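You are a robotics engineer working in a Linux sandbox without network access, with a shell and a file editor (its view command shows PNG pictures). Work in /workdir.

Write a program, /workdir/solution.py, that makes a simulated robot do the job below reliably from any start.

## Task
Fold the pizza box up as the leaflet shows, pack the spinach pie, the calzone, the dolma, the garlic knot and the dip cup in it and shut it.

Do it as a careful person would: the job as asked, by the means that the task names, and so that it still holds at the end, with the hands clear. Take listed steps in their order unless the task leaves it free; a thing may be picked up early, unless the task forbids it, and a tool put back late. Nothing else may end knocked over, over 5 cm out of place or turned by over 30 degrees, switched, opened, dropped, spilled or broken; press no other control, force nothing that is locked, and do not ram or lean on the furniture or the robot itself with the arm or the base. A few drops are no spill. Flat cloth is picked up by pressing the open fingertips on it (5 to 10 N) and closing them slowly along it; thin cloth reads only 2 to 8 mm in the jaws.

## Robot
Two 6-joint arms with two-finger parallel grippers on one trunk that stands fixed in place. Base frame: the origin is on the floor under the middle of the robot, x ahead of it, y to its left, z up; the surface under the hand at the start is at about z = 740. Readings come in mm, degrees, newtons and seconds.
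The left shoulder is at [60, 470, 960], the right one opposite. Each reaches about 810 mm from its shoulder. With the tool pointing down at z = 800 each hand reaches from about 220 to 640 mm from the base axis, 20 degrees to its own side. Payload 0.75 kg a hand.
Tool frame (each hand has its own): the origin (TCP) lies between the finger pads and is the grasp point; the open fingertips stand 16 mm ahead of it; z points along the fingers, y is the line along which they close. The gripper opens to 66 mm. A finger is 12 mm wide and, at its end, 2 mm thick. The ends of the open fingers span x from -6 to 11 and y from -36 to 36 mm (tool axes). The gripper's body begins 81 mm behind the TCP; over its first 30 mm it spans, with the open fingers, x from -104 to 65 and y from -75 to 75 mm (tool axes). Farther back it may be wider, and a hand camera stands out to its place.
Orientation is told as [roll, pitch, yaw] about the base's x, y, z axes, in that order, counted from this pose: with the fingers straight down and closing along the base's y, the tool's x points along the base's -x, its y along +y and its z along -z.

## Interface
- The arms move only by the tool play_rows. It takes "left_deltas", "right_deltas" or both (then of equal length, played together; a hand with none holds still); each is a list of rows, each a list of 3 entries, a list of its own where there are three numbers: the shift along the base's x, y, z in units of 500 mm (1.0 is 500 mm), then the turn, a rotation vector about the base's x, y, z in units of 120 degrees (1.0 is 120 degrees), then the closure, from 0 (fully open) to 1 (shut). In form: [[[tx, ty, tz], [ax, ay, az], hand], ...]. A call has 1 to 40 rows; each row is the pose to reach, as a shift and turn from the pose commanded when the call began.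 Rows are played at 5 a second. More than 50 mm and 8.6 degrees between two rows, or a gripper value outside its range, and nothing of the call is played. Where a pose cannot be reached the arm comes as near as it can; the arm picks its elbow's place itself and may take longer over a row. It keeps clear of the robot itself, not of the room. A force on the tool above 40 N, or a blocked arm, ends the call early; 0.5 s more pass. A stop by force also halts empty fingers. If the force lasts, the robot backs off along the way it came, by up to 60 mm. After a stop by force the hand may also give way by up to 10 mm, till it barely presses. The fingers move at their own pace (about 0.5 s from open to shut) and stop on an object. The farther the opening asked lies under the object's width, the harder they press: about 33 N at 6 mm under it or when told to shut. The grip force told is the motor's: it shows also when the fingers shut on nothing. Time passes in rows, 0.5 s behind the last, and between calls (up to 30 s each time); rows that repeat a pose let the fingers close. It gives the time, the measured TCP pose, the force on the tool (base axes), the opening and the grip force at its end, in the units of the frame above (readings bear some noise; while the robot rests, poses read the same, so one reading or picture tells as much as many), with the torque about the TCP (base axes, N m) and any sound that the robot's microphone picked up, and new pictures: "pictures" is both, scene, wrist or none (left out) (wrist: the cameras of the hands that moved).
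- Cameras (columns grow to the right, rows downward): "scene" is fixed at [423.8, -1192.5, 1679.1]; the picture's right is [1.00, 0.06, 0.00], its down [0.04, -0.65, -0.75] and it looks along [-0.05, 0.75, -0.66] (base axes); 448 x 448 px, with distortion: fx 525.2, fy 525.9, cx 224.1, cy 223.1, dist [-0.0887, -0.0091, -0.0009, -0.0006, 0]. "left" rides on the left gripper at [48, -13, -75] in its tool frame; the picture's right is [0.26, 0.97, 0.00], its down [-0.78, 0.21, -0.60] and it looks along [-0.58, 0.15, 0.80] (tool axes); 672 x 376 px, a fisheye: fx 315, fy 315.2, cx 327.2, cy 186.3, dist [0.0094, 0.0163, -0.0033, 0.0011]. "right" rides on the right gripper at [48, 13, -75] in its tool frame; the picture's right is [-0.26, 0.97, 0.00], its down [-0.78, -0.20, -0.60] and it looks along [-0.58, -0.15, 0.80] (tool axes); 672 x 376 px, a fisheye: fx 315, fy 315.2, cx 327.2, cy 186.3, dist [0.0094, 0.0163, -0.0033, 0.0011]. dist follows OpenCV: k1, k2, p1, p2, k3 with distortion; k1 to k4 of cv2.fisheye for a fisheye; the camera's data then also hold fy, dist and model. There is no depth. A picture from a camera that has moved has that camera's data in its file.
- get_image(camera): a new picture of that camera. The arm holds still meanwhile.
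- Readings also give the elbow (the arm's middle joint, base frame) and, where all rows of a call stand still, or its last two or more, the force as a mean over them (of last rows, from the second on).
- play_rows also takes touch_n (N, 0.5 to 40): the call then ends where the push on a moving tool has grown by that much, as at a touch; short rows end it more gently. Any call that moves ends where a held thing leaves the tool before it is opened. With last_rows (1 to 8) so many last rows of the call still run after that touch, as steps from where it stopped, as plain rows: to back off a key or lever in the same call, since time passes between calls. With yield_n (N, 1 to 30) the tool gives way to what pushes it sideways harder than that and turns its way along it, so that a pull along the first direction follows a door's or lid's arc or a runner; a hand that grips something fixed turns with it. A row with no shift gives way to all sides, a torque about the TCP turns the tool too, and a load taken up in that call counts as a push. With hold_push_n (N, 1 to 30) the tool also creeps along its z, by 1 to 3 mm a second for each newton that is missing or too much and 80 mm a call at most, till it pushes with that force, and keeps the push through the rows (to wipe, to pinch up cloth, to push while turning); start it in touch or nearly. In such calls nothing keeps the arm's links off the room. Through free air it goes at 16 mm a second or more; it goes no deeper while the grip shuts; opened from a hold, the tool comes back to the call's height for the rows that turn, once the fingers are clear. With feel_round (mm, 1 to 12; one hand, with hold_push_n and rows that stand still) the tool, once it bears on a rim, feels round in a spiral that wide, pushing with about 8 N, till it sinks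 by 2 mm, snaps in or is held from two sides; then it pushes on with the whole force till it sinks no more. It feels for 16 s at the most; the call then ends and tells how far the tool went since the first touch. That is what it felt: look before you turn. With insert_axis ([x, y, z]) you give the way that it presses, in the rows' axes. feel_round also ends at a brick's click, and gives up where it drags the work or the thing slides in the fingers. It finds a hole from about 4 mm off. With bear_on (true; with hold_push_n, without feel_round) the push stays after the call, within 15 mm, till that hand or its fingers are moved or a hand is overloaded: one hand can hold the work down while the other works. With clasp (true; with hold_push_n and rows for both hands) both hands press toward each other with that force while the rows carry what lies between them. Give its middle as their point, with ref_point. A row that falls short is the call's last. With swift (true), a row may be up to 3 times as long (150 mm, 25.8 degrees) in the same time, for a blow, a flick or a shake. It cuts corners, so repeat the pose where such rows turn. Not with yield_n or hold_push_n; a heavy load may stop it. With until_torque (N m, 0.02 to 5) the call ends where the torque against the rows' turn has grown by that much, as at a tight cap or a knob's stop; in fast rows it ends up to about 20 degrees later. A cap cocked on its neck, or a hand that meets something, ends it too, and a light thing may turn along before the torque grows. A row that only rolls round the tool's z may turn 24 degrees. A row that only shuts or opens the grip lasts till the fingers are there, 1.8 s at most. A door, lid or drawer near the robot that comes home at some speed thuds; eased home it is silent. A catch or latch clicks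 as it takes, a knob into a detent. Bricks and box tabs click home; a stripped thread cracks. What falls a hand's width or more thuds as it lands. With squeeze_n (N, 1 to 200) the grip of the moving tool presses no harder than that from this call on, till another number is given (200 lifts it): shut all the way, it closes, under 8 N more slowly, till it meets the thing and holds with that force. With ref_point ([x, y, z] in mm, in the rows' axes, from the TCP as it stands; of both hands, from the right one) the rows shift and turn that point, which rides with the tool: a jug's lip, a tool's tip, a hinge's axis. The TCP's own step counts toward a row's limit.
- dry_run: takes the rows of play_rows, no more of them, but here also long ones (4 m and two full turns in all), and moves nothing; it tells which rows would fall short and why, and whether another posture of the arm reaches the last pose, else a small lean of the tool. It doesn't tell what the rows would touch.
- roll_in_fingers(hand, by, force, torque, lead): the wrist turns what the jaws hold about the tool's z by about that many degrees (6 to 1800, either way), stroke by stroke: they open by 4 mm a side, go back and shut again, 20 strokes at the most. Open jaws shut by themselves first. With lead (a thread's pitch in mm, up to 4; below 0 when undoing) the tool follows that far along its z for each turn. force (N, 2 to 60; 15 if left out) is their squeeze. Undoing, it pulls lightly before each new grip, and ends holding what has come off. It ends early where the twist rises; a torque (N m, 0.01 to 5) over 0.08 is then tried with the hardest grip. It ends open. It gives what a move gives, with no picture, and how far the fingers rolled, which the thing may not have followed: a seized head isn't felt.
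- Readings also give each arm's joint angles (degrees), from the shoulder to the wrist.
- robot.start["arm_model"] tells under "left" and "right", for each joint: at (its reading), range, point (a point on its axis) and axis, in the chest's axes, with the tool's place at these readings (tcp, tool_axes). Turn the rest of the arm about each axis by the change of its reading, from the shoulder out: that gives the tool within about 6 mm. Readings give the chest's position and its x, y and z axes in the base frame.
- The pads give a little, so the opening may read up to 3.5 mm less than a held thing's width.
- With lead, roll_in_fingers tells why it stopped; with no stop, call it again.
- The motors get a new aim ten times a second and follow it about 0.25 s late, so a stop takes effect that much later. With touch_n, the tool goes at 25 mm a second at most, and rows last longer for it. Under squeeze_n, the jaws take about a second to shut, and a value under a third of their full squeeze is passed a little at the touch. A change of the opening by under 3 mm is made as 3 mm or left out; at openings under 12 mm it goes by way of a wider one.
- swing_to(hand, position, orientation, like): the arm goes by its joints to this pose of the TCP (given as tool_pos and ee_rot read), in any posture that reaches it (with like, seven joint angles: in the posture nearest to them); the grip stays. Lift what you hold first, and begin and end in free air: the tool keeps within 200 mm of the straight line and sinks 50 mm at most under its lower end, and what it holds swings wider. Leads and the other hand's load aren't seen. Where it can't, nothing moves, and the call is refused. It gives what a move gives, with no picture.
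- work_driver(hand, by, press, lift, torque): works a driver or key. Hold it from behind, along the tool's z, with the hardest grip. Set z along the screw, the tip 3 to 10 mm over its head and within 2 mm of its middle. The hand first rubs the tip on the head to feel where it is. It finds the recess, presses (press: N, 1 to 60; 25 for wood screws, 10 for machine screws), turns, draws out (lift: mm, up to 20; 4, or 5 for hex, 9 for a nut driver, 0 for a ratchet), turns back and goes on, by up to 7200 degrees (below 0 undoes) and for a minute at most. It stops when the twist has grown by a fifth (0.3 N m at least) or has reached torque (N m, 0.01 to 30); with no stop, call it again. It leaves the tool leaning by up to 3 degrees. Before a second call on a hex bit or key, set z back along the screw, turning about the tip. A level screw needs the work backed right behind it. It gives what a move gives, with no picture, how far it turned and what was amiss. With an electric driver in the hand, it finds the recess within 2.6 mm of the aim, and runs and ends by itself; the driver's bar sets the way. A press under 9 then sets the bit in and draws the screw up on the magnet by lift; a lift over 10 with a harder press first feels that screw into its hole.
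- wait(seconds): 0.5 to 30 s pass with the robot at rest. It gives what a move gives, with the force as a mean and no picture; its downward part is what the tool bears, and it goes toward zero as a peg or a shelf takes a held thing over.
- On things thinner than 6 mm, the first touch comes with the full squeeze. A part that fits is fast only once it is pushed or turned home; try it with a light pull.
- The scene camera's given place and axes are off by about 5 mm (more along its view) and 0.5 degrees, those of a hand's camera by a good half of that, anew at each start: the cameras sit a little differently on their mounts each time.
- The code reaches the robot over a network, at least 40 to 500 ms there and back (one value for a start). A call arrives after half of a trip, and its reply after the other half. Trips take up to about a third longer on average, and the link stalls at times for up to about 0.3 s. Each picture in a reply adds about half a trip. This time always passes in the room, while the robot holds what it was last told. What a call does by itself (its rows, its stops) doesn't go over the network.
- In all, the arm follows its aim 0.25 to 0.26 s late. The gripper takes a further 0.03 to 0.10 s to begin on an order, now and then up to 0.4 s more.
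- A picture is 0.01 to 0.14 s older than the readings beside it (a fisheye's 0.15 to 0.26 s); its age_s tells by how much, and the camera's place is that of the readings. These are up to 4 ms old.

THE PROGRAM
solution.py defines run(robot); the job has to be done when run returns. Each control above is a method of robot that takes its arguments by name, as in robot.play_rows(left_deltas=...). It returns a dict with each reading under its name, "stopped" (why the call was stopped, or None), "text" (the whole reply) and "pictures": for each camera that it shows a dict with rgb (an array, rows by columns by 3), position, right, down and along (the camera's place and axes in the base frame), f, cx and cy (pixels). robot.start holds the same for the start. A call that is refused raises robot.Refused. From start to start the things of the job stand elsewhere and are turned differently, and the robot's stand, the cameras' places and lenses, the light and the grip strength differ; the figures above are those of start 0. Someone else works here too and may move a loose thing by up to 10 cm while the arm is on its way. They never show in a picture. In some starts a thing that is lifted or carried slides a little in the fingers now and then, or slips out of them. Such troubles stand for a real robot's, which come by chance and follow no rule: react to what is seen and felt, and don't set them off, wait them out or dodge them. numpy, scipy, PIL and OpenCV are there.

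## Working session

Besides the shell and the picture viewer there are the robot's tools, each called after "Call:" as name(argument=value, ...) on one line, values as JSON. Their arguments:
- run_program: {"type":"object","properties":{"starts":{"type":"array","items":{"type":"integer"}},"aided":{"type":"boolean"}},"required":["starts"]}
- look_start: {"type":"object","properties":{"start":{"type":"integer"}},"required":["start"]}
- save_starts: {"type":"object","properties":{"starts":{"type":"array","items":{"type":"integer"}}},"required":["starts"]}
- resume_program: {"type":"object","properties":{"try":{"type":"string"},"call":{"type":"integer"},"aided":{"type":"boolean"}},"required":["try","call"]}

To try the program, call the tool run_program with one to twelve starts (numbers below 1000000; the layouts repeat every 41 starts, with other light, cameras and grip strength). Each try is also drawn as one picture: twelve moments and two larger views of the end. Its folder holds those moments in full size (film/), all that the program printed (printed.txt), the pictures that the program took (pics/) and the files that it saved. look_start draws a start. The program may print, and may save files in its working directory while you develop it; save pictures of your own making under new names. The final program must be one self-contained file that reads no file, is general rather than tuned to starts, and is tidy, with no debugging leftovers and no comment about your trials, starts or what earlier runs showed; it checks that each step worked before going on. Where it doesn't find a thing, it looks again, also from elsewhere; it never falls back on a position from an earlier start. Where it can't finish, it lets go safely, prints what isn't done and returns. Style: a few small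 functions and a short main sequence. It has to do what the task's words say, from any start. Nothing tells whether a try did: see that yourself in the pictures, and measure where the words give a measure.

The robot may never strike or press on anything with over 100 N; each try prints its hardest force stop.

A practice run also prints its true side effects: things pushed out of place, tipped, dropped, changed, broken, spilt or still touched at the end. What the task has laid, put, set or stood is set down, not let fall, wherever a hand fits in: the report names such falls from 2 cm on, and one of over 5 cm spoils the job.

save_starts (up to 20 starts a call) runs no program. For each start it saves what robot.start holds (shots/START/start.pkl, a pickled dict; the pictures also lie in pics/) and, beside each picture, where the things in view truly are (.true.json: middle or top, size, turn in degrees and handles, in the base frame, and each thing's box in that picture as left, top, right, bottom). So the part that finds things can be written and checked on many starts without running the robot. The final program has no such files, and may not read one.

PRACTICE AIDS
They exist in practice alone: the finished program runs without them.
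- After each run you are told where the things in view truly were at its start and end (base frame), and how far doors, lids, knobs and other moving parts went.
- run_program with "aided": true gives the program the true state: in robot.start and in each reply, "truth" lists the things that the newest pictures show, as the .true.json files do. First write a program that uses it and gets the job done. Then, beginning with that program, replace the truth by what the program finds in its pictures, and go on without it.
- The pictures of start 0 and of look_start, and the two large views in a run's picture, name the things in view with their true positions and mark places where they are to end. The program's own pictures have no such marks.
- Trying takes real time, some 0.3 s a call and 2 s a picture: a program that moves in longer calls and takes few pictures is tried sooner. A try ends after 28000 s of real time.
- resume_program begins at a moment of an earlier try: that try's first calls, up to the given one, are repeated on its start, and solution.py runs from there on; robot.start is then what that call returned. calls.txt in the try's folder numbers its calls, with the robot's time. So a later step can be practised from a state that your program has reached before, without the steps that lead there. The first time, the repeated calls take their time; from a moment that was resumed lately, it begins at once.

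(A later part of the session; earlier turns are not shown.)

```bash
cd /workdir; ls; ls dev; cat dev/geo.py; cat dev/bot.py
```

```text
dev
pics
runs
shots
solution.py
start0
a.sh
blank.pkl
bot.py
cal.pkl
fit0.py
fit1.py
geo.py
kin.py
lib0.py
m.py
maps.py
maps0.png
maps1.png
mk.sh
mock.py
mont.py
o.sh
scenes0.png
scenes1.png
scenes2.png
scenes3.png
st.py
st2.py
steps.py
t1.py
t10.py
t11.py
t12.py
t13.py
t14.py
t15.py
t16.py
t2.py
t3.py
t4.py
t5.py
t6.py
t7.py
t8.py
t9.py
v.png
v2.png
import numpy as np, cv2, json, pickle
from scipy.spatial.transform import Rotation as Rot
np.set_printoptions(suppress=True,precision=2,linewidth=200)
R0=np.diag([-1.,1,-1])
def rpy(r,p,y): return Rot.from_euler('xyz',[r,p,y],degrees=True).as_matrix()@R0
def torpy(R): return Rot.from_matrix(R@R0).as_euler('xyz',degrees=True)
def Rx(a): a=np.radians(a);c,s=np.cos(a),np.sin(a);return np.array([[1,0,0],[0,c,-s],[0,s,c]])
def Ry(a): a=np.radians(a);c,s=np.cos(a),np.sin(a);return np.array([[c,0,s],[0,1,0],[-s,0,c]])
def Rz(a): a=np.radians(a);c,s=np.cos(a),np.sin(a);return np.array([[c,-s,0],[s,c,0],[0,0,1]])
def unit(v): v=np.asarray(v,float);return v/np.linalg.norm(v,axis=-1,keepdims=True)
SH={'left':np.array([60,470,960.]),'right':np.array([60,-470,960.])}
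L1=np.hypot(59.5,300);A1=np.degrees(np.arctan2(59.5,300));L2=300.;L3=199.7
def ik(h,p,R):
    """joint angles q1,q2,q4,q5,q6,q7 and spare reach (mm)"""
    w=np.asarray(p)-L3*R[:,2]-SH[h]
    q1=np.degrees(np.arctan2(w[1],w[0])); r=np.hypot(w[0],w[1]); d=np.linalg.norm(w)
    spare=L1+L2-d; dd=min(d,L1+L2-1e-6)
    e=np.degrees(np.arccos(np.clip((dd*dd-L1*L1-L2*L2)/(2*L1*L2),-1,1)))
    a=np.degrees(np.arctan2(r,w[2])-np.arctan2(L2*np.sin(np.radians(e)),L1+L2*np.cos(np.radians(e))))
    q2=a-A1;q4=e+A1
    W=(Rz(q1)@Ry(q2+q4)).T@R
    q6=np.degrees(np.arccos(np.clip(W[2,2],-1,1)));q5=np.degrees(np.arctan2(W[1,2],W[0,2]));q7=np.degrees(np.arctan2(W[2,1],-W[2,0]))
    s=-1 if h=='left' else 1
    return np.array([s*q1,q2,q4,s*q5,q6,s*q7]),spare
def camR(c): return np.array([c['right'],c['down'],c['along']]).T
def project(c,P):
    X=(np.asarray(P,float)-np.asarray(c['position']))@camR(c)
    k=c['dist']
    if c['model']=='fisheye':
        r=np.hypot(X[...,0],X[...,1])+1e-9;t=np.arctan2(r,X[...,2]);t2=t*t
        s=t*(1+t2*(k[0]+t2*(k[1]+t2*(k[2]+t2*k[3]))))/r
        x,y=X[...,0]*s,X[...,1]*s
    else:
        a,b=X[...,0]/X[...,2],X[...,1]/X[...,2];r2=a*a+b*b
        s=1+r2*(k[0]+r2*(k[1]+r2*k[4]))
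        x=a*s+2*k[2]*a*b+k[3]*(r2+2*a*a);y=b*s+k[2]*(r2+2*b*b)+2*k[3]*a*b
    return np.stack([c['f']*x+c['cx'],c['fy']*y+c['cy']],-1)
def rays(c,uv):
    uv=np.asarray(uv,float);x=(uv[...,0]-c['cx'])/c['f'];y=(uv[...,1]-c['cy'])/c['fy'];k=c['dist']
    if c['model']=='fisheye':
        d=np.hypot(x,y)+1e-9;t=d.copy()
        for _ in range(10):
            t2=t*t;t=d/(1+t2*(k[0]+t2*(k[1]+t2*(k[2]+t2*k[3]))))
        v=np.stack([x/d*np.sin(t),y/d*np.sin(t),np.cos(t)],-1)
    else:
        a,b=x.copy(),y.copy()
        for _ in range(10):
            r2=a*a+b*b;s=1+r2*(k[0]+r2*(k[1]+r2*k[4]))
            a,b=(x-2*k[2]*a*b-k[3]*(r2+2*a*a))/s,(y-k[2]*(r2+2*b*b)-2*k[3]*a*b)/s
        v=unit(np.stack([a,b,np.ones_like(a)],-1))
    return v@camR(c).T
def onplane(c,uv,z):
    v=rays(c,uv);p=np.asarray(c['position']);return p+v*((z-p[2])/v[...,2])[...,None]
def loadpic(path):
    c=json.load(open(path+'.json'));c['rgb']=cv2.imread(path+'.png')[...,::-1].copy();return c
def fk(h,q):
    """q: 6 joint angles -> tcp, R, axes(6,3), points(6,3)"""
    s=-1 if h=='left' else 1
    R=Rz(s*q[0]);p=SH[h];ax=[s*R[:,2],R[:,1]];pt=[p,p]
    R=R@Ry(q[1]);p=p+R@[59.5,0,300];ax.append(R[:,1]);pt.append(p)
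    R=R@Ry(q[2]);p=p+R@[0,0,300];ax.append(s*R[:,2]);pt.append(p)
    R=R@Rz(s*q[3]);ax.append(R[:,1]);pt.append(p)
    R=R@Ry(q[4]);ax.append(s*R[:,2]);pt.append(p)
    R=R@Rz(s*q[5])
    return p+L3*R[:,2],R,np.array(ax),np.array(pt)
def jac(h,q):
    p,R,ax,pt=fk(h,q)
    return np.vstack([np.cross(ax,p-pt).T*np.pi/180,ax.T])
def toolcam(c,p,R):
    d=dict(c);d['position']=R.T@(np.array(c['position'])-p)
    for k in('right','down','along'): d[k]=R.T@np.array(c[k])
    return d
def corners(c):
    """c: camera in tool frame. Where the outer corner of each open fingertip shows on the plane z=16"""
    out=[]
    for s in(1,-1):
        xs=np.arange(-8,20,.1);ys=s*np.arange(22,48,.1)
        uv=project(c,np.stack(np.broadcast_arrays(xs[:,None],ys[None,:],16.),-1)).astype('f4')
        v=cv2.remap(c['rgb'].max(2).astype('f4'),uv[...,0],uv[...,1],cv2.INTER_LINEAR)
        dark=np.percentile(v,5);light=np.percentile(v,60)
        n,lab,stats,_=cv2.connectedComponentsWithStats((v<(dark+light)/2).astype('u1'))
        i,j=np.nonzero(lab==1+stats[1:,4].argmax())
        k=np.argsort(i-j)[-30:].astype(int)
        out.append([xs[i[k]].mean(),ys[j[k]].mean(),16])
    return np.array(out)
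LOG=[];OUT=[]
def say(*a): OUT.append(' '.join(str(x) for x in a))
def rv(R): return Rot.from_matrix(R).as_rotvec(degrees=True)
def ex(v): return Rot.from_rotvec(v,degrees=True).as_matrix()
def hand(yaw,lu=0,lv=0): return ex([-lv,lu,0])@Rz(yaw)@R0
TIP=np.array([2.5,0,16])
def at(p,R,side,w=66):
    "pose that puts the lowest inner corner of one finger (the one toward `side`, a direction) at p"
    k=np.sign(R[:,1]@side);x=np.clip(-R[2,0]*100,-6,6)
    return np.asarray(p,float)-R@[x,k*w/2,0]
U=np.array([1.,0,0]);V=np.array([0,1.,0]);Z=np.array([0,0,1.])
def cs(a): return np.cos(np.radians(a)),np.sin(np.radians(a))
def gtau(h,q):
    p,R,ax,pt=fk(h,q)
    ms=[(pt[1]+pt[2])/2,(pt[2]+pt[3])/2,pt[3]+100*R[:,2]];m=[.8,.7,.9]
    return np.array([sum(mm*np.cross((c_-pt[j])/1000,[0,0,-9.81])@ax[j] for k,(c_,mm) in enumerate(zip(ms,m)) if k>=[0,0,1,2,2,2][j]) for j in range(6)])
def lag(h,q,d):
    t=gtau(h,q)
    sag=np.array([0,.11*t[1]+.2,.23*t[2]-.2,.1*t[3],.22*t[4]-.08,0])
    band=np.array([.1,.07*t[1]+.25,.11*t[2]+.03,.15,.17,.15])
    return sag-band*d
GIVE=np.array([.8,.2,.28,.7,.35,1.])
class Arm:
    def __init__(s,h,r,off):
        s.h=h;s.off=np.array(off,float);s.f=np.zeros(3);s.pt=np.zeros(3);s.d=np.zeros(6);s.bias=np.zeros((2,6))
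        s.read(r);s.cmd=fk(h,s.q)[:2];s.qd=s.q.copy();s.want=s.tip();s.g=float(np.clip(1-r[h+'_width']/66,0,1))
    def read(s,r):
        s.q=ik(s.h,r[s.h+'_tool_pos'],rpy(*r[s.h+'_ee_rot']))[0];s.width=r[s.h+'_width'];s.F=np.array(r[s.h+'_wrist_force'])
    def tip(s):
        p,R=fk(s.h,s.q+s.off[:6]+s.off[9:15]*gtau(s.h,s.q))[:2];return p+R@TIP+s.off[6:9],R
    def aim(s,p,R,f):
        q,sp=ik(s.h,p-R@TIP-s.off[6:9],R);q=q-s.off[:6];q=q-s.off[9:15]*gtau(s.h,q)
        if sp<8 or q[4]<10 or abs(q[5])>172: say('BAD POSE',s.h,p,q,sp);raise SystemExit
        s.d=np.clip(s.d+(q-s.qd)/.08,-1,1);s.qd=q
        k=(s.d+1)/2
        _,_,ax,pt=fk(s.h,q);tau=np.cross(ax,p+R@s.pt-pt)@f/1000
        return fk(s.h,q+GIVE*tau-lag(s.h,q,s.d)-k*s.bias[1]-(1-k)*s.bias[0])[:2]
class Bot:
    def __init__(s,robot,offs,B):
        s.r=robot;s.last=robot.start;s.a={h:Arm(h,robot.start,offs[h]) for h in offs};s.B=B
    def W(s,p,R): return s.B[0]+s.B[1]@np.asarray(p,float),s.B[1]@R
    def inB(s,p,R): return s.B[1].T@(p-s.B[0]),s.B[1].T@R
    def note(s,r):
        s.last=r
        for l in r['text'].split('\n'):
            if 'sound' in l or 'click' in l or 'hear' in l: say('#',l[:150])
        for a in s.a.values(): a.read(r)
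        LOG.append(dict(r,cmd={h:a.cmd for h,a in s.a.items()}))
    def swing(s,h,p,R):
        a=s.a[h];s.note(s.r.swing_to(hand=h,position=list(map(float,p)),orientation=torpy(R).tolist()));a.cmd=(np.array(p,float),R);a.qd=a.q.copy();a.want=a.tip();a.d[:]=0
    def path(s,ways,step=25,turn=6,hold=0,**kw):
        """ways: {hand:[(tip,R,g)...]} in box frame, equal counts"""
        P={h:[] for h in ways}
        for i in range(len(next(iter(ways.values())))):
            seg={};n=1
            for h,w in ways.items():
                a=s.a[h];w=w[i];p,R=s.W(w[0],w[1] if w[1] is not None else s.inB(*a.want)[1])
                if len(w)>2 and w[2] is not None:a.g=w[2]
                f=s.B[1]@w[3] if len(w)>3 and w[3] is not None else a.f
                v=rv(R@a.want[1].T);seg[h]=(*a.want,p,v,a.f,f);a.want=(p,R);n=max(n,np.ceil(np.linalg.norm(f-a.f)/3));a.f=f
                n=int(max(n,np.ceil(np.linalg.norm(p-seg[h][0])/step),np.ceil(np.linalg.norm(v)/turn)))
            for h,(p0,Ra,p,v,f0,f) in seg.items():
                P[h]+=[(*s.a[h].aim(p0+(p-p0)*k/n,ex(v*k/n)@Ra,f0+(f-f0)*k/n),s.a[h].g) for k in range(1,n+1)]
        P={h:q+[q[-1]]*hold for h,q in P.items()}
        while P[h]:
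            Q={h:[(*s.a[h].cmd,0)] for h in P}
            for i in range(len(P[h])):
                D={h:(*Q[h][-1][:2],P[h][i][0]-Q[h][-1][0],rv(P[h][i][1]@Q[h][-1][1].T)) for h in P}
                n=1+int(max(max(np.linalg.norm(d[2])/48,np.linalg.norm(d[3])/8.4) for d in D.values()))
                for h,(p,R,dp,dr) in D.items(): Q[h]+=[(p+dp*k/n,ex(dr*k/n)@R,P[h][i][2]) for k in range(1,n+1)]
            k=dict(kw);done=40
            if len(Q[h])>41:k.pop('pictures',None)
            for h in P:
                p0,Ra=s.a[h].cmd;part=Q[h][1:41]
                k[h+'_deltas']=[[((p-p0)/500).tolist(),(rv(R@Ra.T)/120).tolist(),g] for p,R,g in part]
                s.a[h].cmd=part[-1][:2]
            s.note(s.r.play_rows(**k))
            for l in s.last['text'].split('\n'):
                if 'out of reach' in l: say('SHORT',l[:6],l[l.find('row'):][:150]);raise SystemExit
            why=s.last['stopped']
            if why:
                for h in P: a=s.a[h];a.cmd=fk(h,a.q)[:2]
                if 'left the tool' in why: done=min(int(why.split('row ')[1].split()[0]),len(Q[h])-2) or 1
                else:
                    for h in P: a=s.a[h];a.want=a.tip();a.qd=a.q.copy()
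                    break
            P={h:q[1+done:] for h,q in Q.items()}
        for h in P:
            a=s.a[h];p,R=s.inB(*a.tip());w,Q=s.inB(*a.want)
            say(len(LOG),h[0],w.round(0),'e',(p-w).round(1),'F',(s.B[1].T@a.F).round(0),'w',a.width,(s.last['stopped'] or '')[:150])
        if s.last['pictures'] and 'truth' in s.last: s.angles()
    def angles(s):
        T={t['name']:t for t in s.last['truth']};b=T.get('pizza box')
        say('     ',b and (*map(int,b['centre']),int(b['yaw']),b['tilt']),*sorted((''.join(w[0] for w in n.split()[2:]) if len(n.split())>3 else n.split()[2])+'=%d'%round(t['now']) for n,t in T.items() if abs(t.get('now',0))>.5))
    def sync(s,guess=None):
        if type(s.r).__name__=="Mock": s.B=guess or s.B;return
        if not s.last['pictures']: s.look('scene')
        T={t['name']:t for t in s.last['truth']};A=[0j];B=[complex(*T['pizza box']['centre'][:2])]
        for k,v in{'front wall':96.6j,'back wall':-96.7j,'left side':91.5,'right side':-91.5}.items():
            if 'pizza box '+k in T: A.append(v);B.append(complex(*T['pizza box '+k]['pivot'][:2]))
        A=np.array(A);B=np.array(B);z=((B-B.mean())*np.conj(A-A.mean())).sum();z/=abs(z);c=B.mean()-z*A.mean()
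        s.B=(np.array([c.real,c.imag,740]),Rz(np.degrees(np.angle(z))));say('  sync',s.B[0].round(1),np.degrees(np.angle(z)).round(1))
    def go(s,h,p,R=None,g=None,f=None,**kw): s.path({h:[(p,R,g,f)]},**kw)
    def via(s,h,*pts,**kw): s.path({h:[p if isinstance(p,tuple) else (p,None) for p in pts]},**kw)
    def settle(s,h,tol=1.2,n=3):
        a=s.a[h]
        for _ in range(n):
            if np.linalg.norm(a.tip()[0]-a.want[0])<tol: break
            e=a.q-a.qd
            for j in range(6):
                if abs(a.d[j])>.5:a.bias[int(a.d[j]>0),j]+=.8*e[j]
            a.qd=a.q.copy();s.go(h,*s.inB(*a.want))
    def look(s,*cams):
        for c in cams:
            s.last=s.r.get_image(camera=c);LOG.append(s.last)
            if 'truth' in s.last:s.angles()
    def save(s): pickle.dump(LOG,open('log.pkl','wb'));open('out.txt','w').write('\n'.join(OUT).replace('. ',' ').replace('  ',' ').replace('  ',' '))
OFF0={'left':[-1.02,-0.15,-0.35,2.6,-0.11,0.92,1.88,-0.94,0.87,0.0,-0.04,0.4,-0.08,-0.31,0.0],'right':[1.32,-1.59,0.84,-3.95,-3.91,-0.53,-11.96,6.64,-4.04,0.0,0.13,-0.05,0.22,-0.02,0.0]}
B0=(np.array([398,-18.1,740.]),Rz(-7.45))
def run(robot):
    b=Bot(robot,OFF0,B0)
    try: main(b)
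    except SystemExit: pass
    finally: b.save()
```

```bash
cd /workdir; cat dev/steps.py; echo -----; cat dev/m.py; echo -----; cat dev/mk.sh; cat dev/o.sh; cat dev/a.sh; echo ----; cat dev/mock.py
```

```text
F_,K_='left','right'
def bestyaw(b,h,p,mk,yaw):
    "of the two grips half a turn apart, the one farther from the wrist's stop"
    return min((yaw,yaw+180),key=lambda y:abs(ik(h,*b.W(p,mk(y)))[0][5]))
def comfy(b,h,p,R,spare=14):
    "R, leaned toward the shoulder as far as the reach asks"
    w,Q=b.W(p,R);ax=unit(np.cross(Z,SH[h]-w))
    for a in range(0,60):
        if ik(h,w-ex(ax*a)@Q@TIP,ex(ax*a)@Q)[1]>spare: break
    return b.B[1].T@ex(ax*a)@Q
def goto(b,h,p,R,g=None,z=85):
    "over the top to p, by joint angles"
    a=b.a[h];p0,Ra=b.inB(*a.want);p=np.array(p,float)
    P=[(p0+[0,0,k],Ra,None,np.zeros(3)) for k in(0,2,6,12)] if a.f.any() else []
    if p0[2]<z-5: p0=np.array([*p0[:2],z]);Ra=comfy(b,h,p0,Ra);P.append((p0,Ra,None,np.zeros(3)))
    p1=np.array([*p[:2],max(z,p[2])])
    W0=b.W(p0,Ra);W1=b.W(p1,comfy(b,h,p1,R))
    q0=ik(h,W0[0]-W0[1]@TIP,W0[1])[0];q1=ik(h,W1[0]-W1[1]@TIP,W1[1])[0]
    n=int(max(np.abs(q1-q0).max()/6,np.linalg.norm(p1-p0)/35))+1
    for k in range(1,n+1):
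        x,Q=fk(h,q0+(q1-q0)*k/n)[:2];P.append((*b.inB(x+Q@TIP,Q),g,np.zeros(3)))
    P.append((p,R,g,np.zeros(3)))
    b.path({h:P},step=35,turn=7.5)
def hold(b,h,p,R,f=22):
    goto(b,h,[p[0],p[1],20],R,0)
    b.via(h,([*p,9],R),([*p,4],R,0,[0,0,-f]),step=5,hold=2)
def away(b,h):
    s=1 if h=='left' else -1
    goto(b,h,*b.inB(np.array([370,s*330,900.]),rpy(0,0,0)))
def drag(b,c,yaw,pts,f=8):
    "pts: {hand:(u,v,R)}"
    for h,(u,v,R) in pts.items(): hold(b,h,(u,v),R,f)
    c=np.array([*c,740.]);t=b.B[1].T@(c-b.B[0]);a=rv(b.B[1].T@Rz(yaw))[2]
    ways={h:[] for h in pts}
    for k in np.linspace(0,1,9)[1:]:
        for h,(u,v,R) in pts.items():
            d=t+np.radians(a)*np.cross(Z,Rz(a*k)@[u,v,0])
            ways[h].append((t*k+Rz(a*k)@[u,v,4],Rz(a*k)@R,0,unit(d)*.35*f-f*Z))
    b.path(ways,step=12,hold=2)
    b.path({h:[(w[-1][0],w[-1][1],0,-2*Z),(w[-1][0]+25*Z,w[-1][1],0,0*Z)] for h,w in ways.items()},pictures="scene");b.sync((c,Rz(yaw)))
def crease(b,h,o,O,d,L,yaw,to,T=0,M=.25,P=14,lv=0,lift=True,shift=0,jam=0):
    "O: point on the hinge, d: outward, o: the hand that holds"
    O=np.array([*O,1.5]);ax=np.cross(Z,d);H=b.inB(*b.a[o].want);hf=b.B[1].T@b.a[o].f*Z
    def Rl(l,s=0): return ex(d*s)@ex(ax*l)@Rz(yaw)@R0
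    def way(r,z,R,w,f): return (at(O*[1,1,0]+d*r+Z*z,R,d,w),R,1-w/66,f)
    def frc(a,P,T): c,s=cs(a);return -P*(c*d+s*Z)+T*(c*Z-s*d)
    Ft=M/L*1000;O3=np.zeros(3)
    if lift:
        R=Rl(8);w=58
        goto(b,h,way(L+4,20,R,w,O3)[0],R,1-w/66)
        b.path({h:[way(L+4,8,R,w,O3)]},step=6,hold=1)
        b.path({h:[way(L+4,-1.5,R,w,O3)]},step=3,hold=2)
        b.path({h:[way(L-.5,-1.5,R,w,-P*d)],o:[(*H,0,hf+.2*P*d)]},hold=3)
        b.path({h:[way(L*cs(a)[0],L*cs(a)[1]-1,R,w,frc(a,P,min(a/16,1)*Ft)) for a in(3,7,12,18,25,32,38)]},step=4,hold=2,pictures='scene')
        b.path({h:[way(L+8,L*.5,R,w,O3)],o:[(*H,0,hf)]},step=5,pictures='scene')
    R=Rl(11,lv);w=60;O=O+shift*ax
    if not lift: goto(b,h,way(L+8,20,R,w,O3)[0],R,1-w/66)
    b.path({h:[way(L+8,15,R,w,O3),way(L+7,0,R,w,O3)]},step=6,hold=1)
    Pth=[];r=L-16
    for a in [10,15,*range(20,to,10),to]:
        c,s=cs(a);f=frc(a,max(0,8-a/10)*Ft/5,Ft*(.9+a/300)+np.clip((a-130)*.5,0,jam))
        Pth.append(way(L*c+1.5*s-2,np.clip(L*s-10,0,r),R,60,f) if a<90 else way(r*c+1.5*s,r*s+1.5-1.5*c,R,20 if a>90 else 40,f))
    b.path({h:Pth},step=4,hold=1,pictures='scene')
    if T: b.r.wait(seconds=T);b.look('scene')
    b.path({h:[(p,R,g,f*.3) for p,R,g,f in Pth[::-1][:max(1,(to-95)//10)]]+[way(0,L+25,R,20,O3)]},step=8,pictures='scene')
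def ear(b,h,su,sv,yaw,to=146,r=41,lean=(0,0)):
    O=np.array([su*93,sv*93.3,33]);k=su*sv
    def way(a,g,z=0): return (O+Rz(k*a)@[0,sv*r,z],hand(yaw+k*a,*lean),g,0*Z)
    goto(b,h,way(-5,0,35)[0],way(-5,0)[1],.45)
    b.path({h:[way(-5,.45),way(-5,.7)]},step=10,hold=1)
    b.path({h:[way(-5,1)]},hold=4,squeeze_n=15)
    b.path({h:[way(a,1) for a in[*range(10,to,15),to]]},hold=2,pictures='scene')
    b.r.wait(seconds=4)
    b.path({h:[way(a,1) for a in(120,100,86)]+[way(86,.75)]*3+[way(86,.75,45)]},squeeze_n=200,pictures='scene')
def curl(a,b,r,c=None):
    "point r along the inner wall's outer face, with the front wall at a and the two upper creases at b"
    d=lambda x:np.array([0,*cs(x)])
    e=a+b+(b if c is None else c)
    return np.array([0,96.6,1.5])+48.9*d(a)+6.8*d(a+b)+r*d(e)+1.5*d(e-90),d(e),d(e+90)
def front(b,h,o,yaw=0):
    H=b.inB(*b.a[o].want);hf=b.B[1].T@b.a[o].f*Z;O3=0*Z
    R=hand(yaw,0,8);w=58
    way=lambda p,R,w,f,s=V:(at(p,R,s,w),R,1-w/66,f)
    goto(b,h,at([0,203,20],R,V,w),R,1-w/66)
    b.path({h:[way([0,203,8],R,w,O3)]},step=6,hold=1)
    b.path({h:[way([0,203,-1.5],R,w,O3)]},step=3,hold=2)
    b.path({h:[way([0,197.5,-1.5],R,w,-14*V)]},hold=3)
    def lift(e):
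        c=min(e*.42,14);a=c*.4;p,d,n=curl(a,e-c-a,45.7,c);return way(p-Z,R,w,-14*d+min(e/32,1)*5*n)
    for A in((4,9,16,24,32,40,48,56),): b.path({h:[lift(e) for e in A]},step=4,hold=1,pictures='scene')
    b.path({h:[way([0,208,50],R,w,O3)]},step=6,pictures='scene')
    R=hand(yaw,0,32)
    b.via(h,([0,212,25],R,1),([0,210,.5],R,1),([0,196,.5],R,1),step=8)
    def push(a,t,c,r,l,w,f,dz=0):
        p,d,n=curl(a,t,r,c);R=hand(yaw,0,l);p=p+[0,2 if a+t+c<150 else 0,-dz]
        if w is None: w=min((99-p[1])/cs(l)[0],64)
        return way(p,R,w,f*n,-V)
    b.path({h:[push(*x,46,32,0,2.5,12) for x in((2,17,3),(12,24,6),(25,28,10),(42,30,12))]},step=6,pictures='scene')
    b.path({h:[push(*x,34,30,w,3) for *x,w in((55,32,12,20),(70,36,12,40),(83,42,12,60))]},step=6,hold=1,pictures='scene')
    b.path({h:[push(87,*x,34,l,w,3.5) for *x,l,w in((55,13,28,55),(66,14,26,None))]},step=4,hold=1,pictures='both')
    b.path({h:[push(89,*x,l,None,4.5) for *x,l in((78,14,36,24),(90,16,38,20),(94,30,41,12),(94,45,42,4),(94,58,42,-4))]},step=4,hold=1,pictures='both')
    b.go(h,[0,90,10],hand(yaw,0,-4),1,O3,hold=5,pictures='both')
    for l,f in((3,2),(9,3),(0,0),(-7,-5),(7,2),(-7,-8)): b.go(h,[0,93,10],hand(yaw,0,l),1,f*Z,hold=3,pictures='scene')
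    b.go(h,[0,93.2,15],hand(yaw),.5,O3,hold=3,pictures='both')
    b.go(h,[0,93.2,90],hand(yaw),.5,O3,hold=3,pictures='both')
-----
def main(b):
    b.swing('left',[380,250,900],rpy(0,0,-20));b.swing('right',[350,-250,900],rpy(0,0,60))
    drag(b,(335,105),0,{F_:(0,70,hand(-90,0,10)),K_:(0,-210,hand(90,0,-10))})
    goto(b,F_,[120,120,110],hand(-90))
    hold(b,K_,(-45,0),hand(90,0,-30))
    crease(b,F_,K_,(91.5,35),U,49.2,-90,150,T=15,jam=8,lv=-12,shift=30)
    away(b,F_);away(b,K_)
    drag(b,(412,70),-4,{F_:(0,70,hand(-90,0,10)),K_:(0,-210,hand(90,0,-10))})
    goto(b,F_,[-120,120,110],hand(-90))
    hold(b,K_,(40,0),hand(90,0,-30))
    crease(b,F_,K_,(-91.5,35),-U,49.2,-90,150,T=15,jam=8,lv=12,shift=-30)
    away(b,F_)
    hold(b,K_,(0,-65),hand(-90,0,-22),15);b.sync()
    ear(b,F_,-1,1,90);ear(b,F_,1,1,-90)
    front(b,F_,K_,0)
-----
#!/bin/sh
cd /workdir; cat dev/geo.py dev/bot.py dev/steps.py - > solution.py
#!/bin/sh
# output of last run from call number $1 on
cd /workdir; awk -v n=${1:-0} '$1+0>=n{p=1} p' $(ls -d runs/* | tail -1)/out.txt | cut -c1-${2:-120}
#!/bin/sh
# angle lines (and stops) of last run from call $1 on; full lines from call $2 on
cd /workdir; awk -v n=${1:-0} -v m=${2:-9999} '$1+0>0{c=$1+0} c>=m{print;next} c>=n&&(/^ *\(/||/stopp|BAD|SHORT|^\[|^#/){print c":"$0}' $(ls -d runs/* | tail -1)/out.txt | sed "s/ [lr]be=-[0-9]*//g" | cut -c1-170
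----
import sys,runpy,pickle,numpy as np
sys.path.insert(0,'/workdir/dev')
from geo import *
from scipy.spatial import cKDTree
def boxpts(x,y,z,s=10):
    g=np.stack(np.meshgrid(*[np.linspace(a,b,max(2,int(abs(b-a)/s)+1)) for a,b in(x,y,z)]),-1).reshape(-1,3)
    return g[((g==g.min(0))|(g==g.max(0))).any(1)]
BODY=np.vstack([boxpts((-28,28),(-75,75),(-111,-81)),boxpts((-104,70),(-30,30),(-125,-81)),boxpts((40,70),(-30,30),(-81,-65)),boxpts((-30,30),(-30,30),(-200,-111))])
def handpts(p,R,w):
    f=[[x*(1+k/60)+2.5,s*(w/2+y*min(2+k*.47,22)),16-k] for k in range(0,97,6) for x in(-6,0,6) for y in(0,1) for s in(1,-1)]
    return p+np.vstack([BODY,f])@R.T
class Mock:
    mock=True
    class Refused(Exception): pass
    def __init__(s):
        s.P={'left':(np.array([337.2,101.2,974.5]),rpy(0,0,0),0),'right':(np.array([315.9,-156.9,1071.1]),rpy(0,0,0),0)};s.n=0;s.t=0;s.start=s.rep()
    def rep(s):
        r={'stopped':None,'text':'','pictures':{},'time':s.t}
        for h,(p,R,g) in s.P.items(): r.update({h+'_tool_pos':p,h+'_ee_rot':torpy(R),h+'_width':66*(1-g),h+'_wrist_force':[0,0,0]})
        return r
    def swing_to(s,hand,position,orientation): s.n+=1;s.P[hand]=(np.array(position),rpy(*orientation),s.P[hand][2]);return s.rep()
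    def wait(s,seconds): s.n+=1;s.t+=seconds;return s.rep()
    def get_image(s,camera): s.n+=1;return s.rep()
    def play_rows(s,**k):
        s.n+=1;P0=dict(s.P);rows={h:k[h+'_deltas'] for h in s.P if h+'_deltas' in k};warn={}
        def W(k,v):warn[k]=min(warn.get(k,1e9),round(float(v)))
        for i in range(len(next(iter(rows.values())))):
            s.t+=.2
            for h in rows:
                t,a,g=rows[h][i];p=P0[h][0]+500*np.array(t);R=Rot.from_rotvec(120*np.array(a),degrees=True).as_matrix()@P0[h][1]
                if np.linalg.norm(p-s.P[h][0])>50 or np.degrees(Rot.from_matrix(R@s.P[h][1].T).magnitude())>8.6: W('STEP '+h,i)
                s.P[h]=(p,R,g);sp=ik(h,p,R)[1]
                if sp<10: W('reach '+h,sp)
            X={h:handpts(p,R,66*(1-g)) for h,(p,R,g) in s.P.items()}
            d=cKDTree(X['left']).query(X['right'])[0].min()
            if d<20: W('hands',d)
            for h in rows:
                x=X[h];m=x[:,2]<835
                if m.any() and x[m,0].min()<190: W('platform '+h,x[m,0].min()-178)
                if x[:len(BODY),2].min()<800: W('low body '+h,x[:len(BODY),2].min()-740)
        if warn: print('call',s.n,warn)
        return s.rep()
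if __name__=='__main__':
    import os;os.chdir('/tmp');m=Mock();runpy.run_path('/workdir/solution.py')['run'](m)
    print([l for l in open('out.txt') if 'BAD' in l],m.n,'calls',round(m.t),'s')
```

```bash
cd /workdir; ls runs | tail -5; ls runs/$(ls runs | tail -1); ls start0 start0/pics; cat shots/0/pics/000_scene.true.json | head -c 5000
```

```text
033_start0
034_start0
035_start0
036_start0
037_start0
calls.txt
film
film.png
log.pkl
out.txt
pics
printed.txt
solution.py
start0:
pics

start0/pics:
000_left.json
000_left.png
000_right.json
000_right.png
000_scene.json
000_scene.png
{"time_s": 0.0, "things": [{"name": "pizza box", "centre": [398.0, -18.0, 741.0], "size": [183.0, 193.0, 3.0], "yaw": 173.0, "tilt": 0, "foot_top_z": [740.0, 743.0], "box": [203, 177, 278, 226]}, {"name": "spinach pie", "centre": [447.0, 289.0, 751.0], "size": [64.0, 46.0, 22.0], "yaw": -113.0, "tilt": 0, "foot_top_z": [740.0, 762.0], "box": [251, 134, 268, 147]}, {"name": "pizza box inside", "top": [398.0, -20.0, 743.0], "size": [156.0, 156.0], "yaw": 173.0}, {"name": "calzone", "centre": [420.0, 380.0, 751.0], "size": [80.0, 41.0, 22.0], "yaw": -29.0, "tilt": 0, "foot_top_z": [740.0, 762.0], "box": [240, 122, 263, 134]}, {"name": "dolma", "centre": [316.0, -420.0, 750.0], "size": [58.0, 24.0, 21.0], "yaw": 179.0, "tilt": 0, "foot_top_z": [740.0, 761.0], "box": [185, 299, 211, 311]}, {"name": "garlic knot", "centre": [314.0, -585.0, 751.0], "size": [41.0, 41.0, 23.0], "yaw": -111.0, "tilt": 0, "foot_top_z": [740.0, 763.0], "box": [180, 356, 201, 375]}, {"name": "dip cup", "centre": [571.0, 173.0, 752.0], "size": [54.0, 54.0, 24.0], "yaw": -172.0, "tilt": 0, "foot_top_z": [740.0, 764.0], "box": [292, 154, 310, 169]}, {"name": "pizza box right front ear", "centre": [299.0, 118.0, 741.0], "handles":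 [[306.0, 140.0, 741.0]], "moves": "turns", "axis": [0.99, -0.13, 0.0], "pivot": [294.0, 89.0, 741.0], "now": -0.0, "shut_open": [90.0, 0.0], "box": [202, 165, 221, 178]}, {"name": "pizza box front wall", "centre": [414.0, 102.0, 741.0], "moves": "turns", "axis": [0.99, -0.13, 0.0], "pivot": [411.0, 78.0, 741.0], "now": -0.0, "shut_open": [90.0, 0.0], "box": [217, 167, 280, 184]}, {"name": "pizza box wall top", "centre": [417.0, 130.0, 741.0], "moves": "turns", "axis": [0.99, -0.13, 0.0], "pivot": [417.0, 126.0, 741.0], "now": -0.0, "shut_open": [90.0, 0.0], "box": [222, 167, 280, 174]}, {"name": "pizza box inner wall", "centre": [421.0, 157.0, 741.0], "handles": [[423.0, 173.0, 741.0]], "moves": "turns", "axis": [0.99, -0.13, 0.0], "pivot": [418.0, 133.0, 741.0], "now": 0.0, "shut_open": [90.0, 0.0], "box": [222, 158, 280, 173]}, {"name": "pizza box right side", "centre": [283.0, -3.0, 741.0], "moves": "turns", "axis": [0.13, 0.99, 0.0], "pivot": [307.0, -6.0, 741.0], "now": 0.0, "shut_open": [90.0, 0.0], "box": [186, 176, 217, 217]}, {"name": "pizza box left front ear", "centre": [529.0, 88.0, 741.0], "handles": [[522.0, 112.0, 741.0]], "moves": "turns", "axis": [0.99, -0.13, 0.0], "pivot": [526.0, 59.0, 741.0], "now": -0.0, "shut_open": [90.0, 0.0], "box": [279, 173, 295, 187]}, {"name": "pizza box left side", "centre": [513.0, -33.0, 741.0], "moves": "turns", "axis": [-0.13, -0.99, 0.0], "pivot": [489.0, -30.0, 741.0], "now": 0.0, "shut_open": [90.0, 0.0], "box": [270, 185, 294, 228]}, {"name": "pizza box right back ear", "centre": [267.0, -123.0, 741.0], "handles": [[269.0, -144.0, 741.0]], "moves": "turns", "axis": [-0.99, 0.13, 0.0], "pivot": [270.0, -95.0, 741.0], "now": 0.0, "shut_open": [90.0, 0.0], "box": [184, 215, 202, 231]}, {"name": "pizza box back wall",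 "centre": [382.0, -138.0, 741.0], "moves": "turns", "axis": [-0.99, 0.13, 0.0], "pivot": [386.0, -114.0, 741.0], "now": -0.0, "shut_open": [90.0, 0.0], "box": [199, 217, 270, 239]}]}
```

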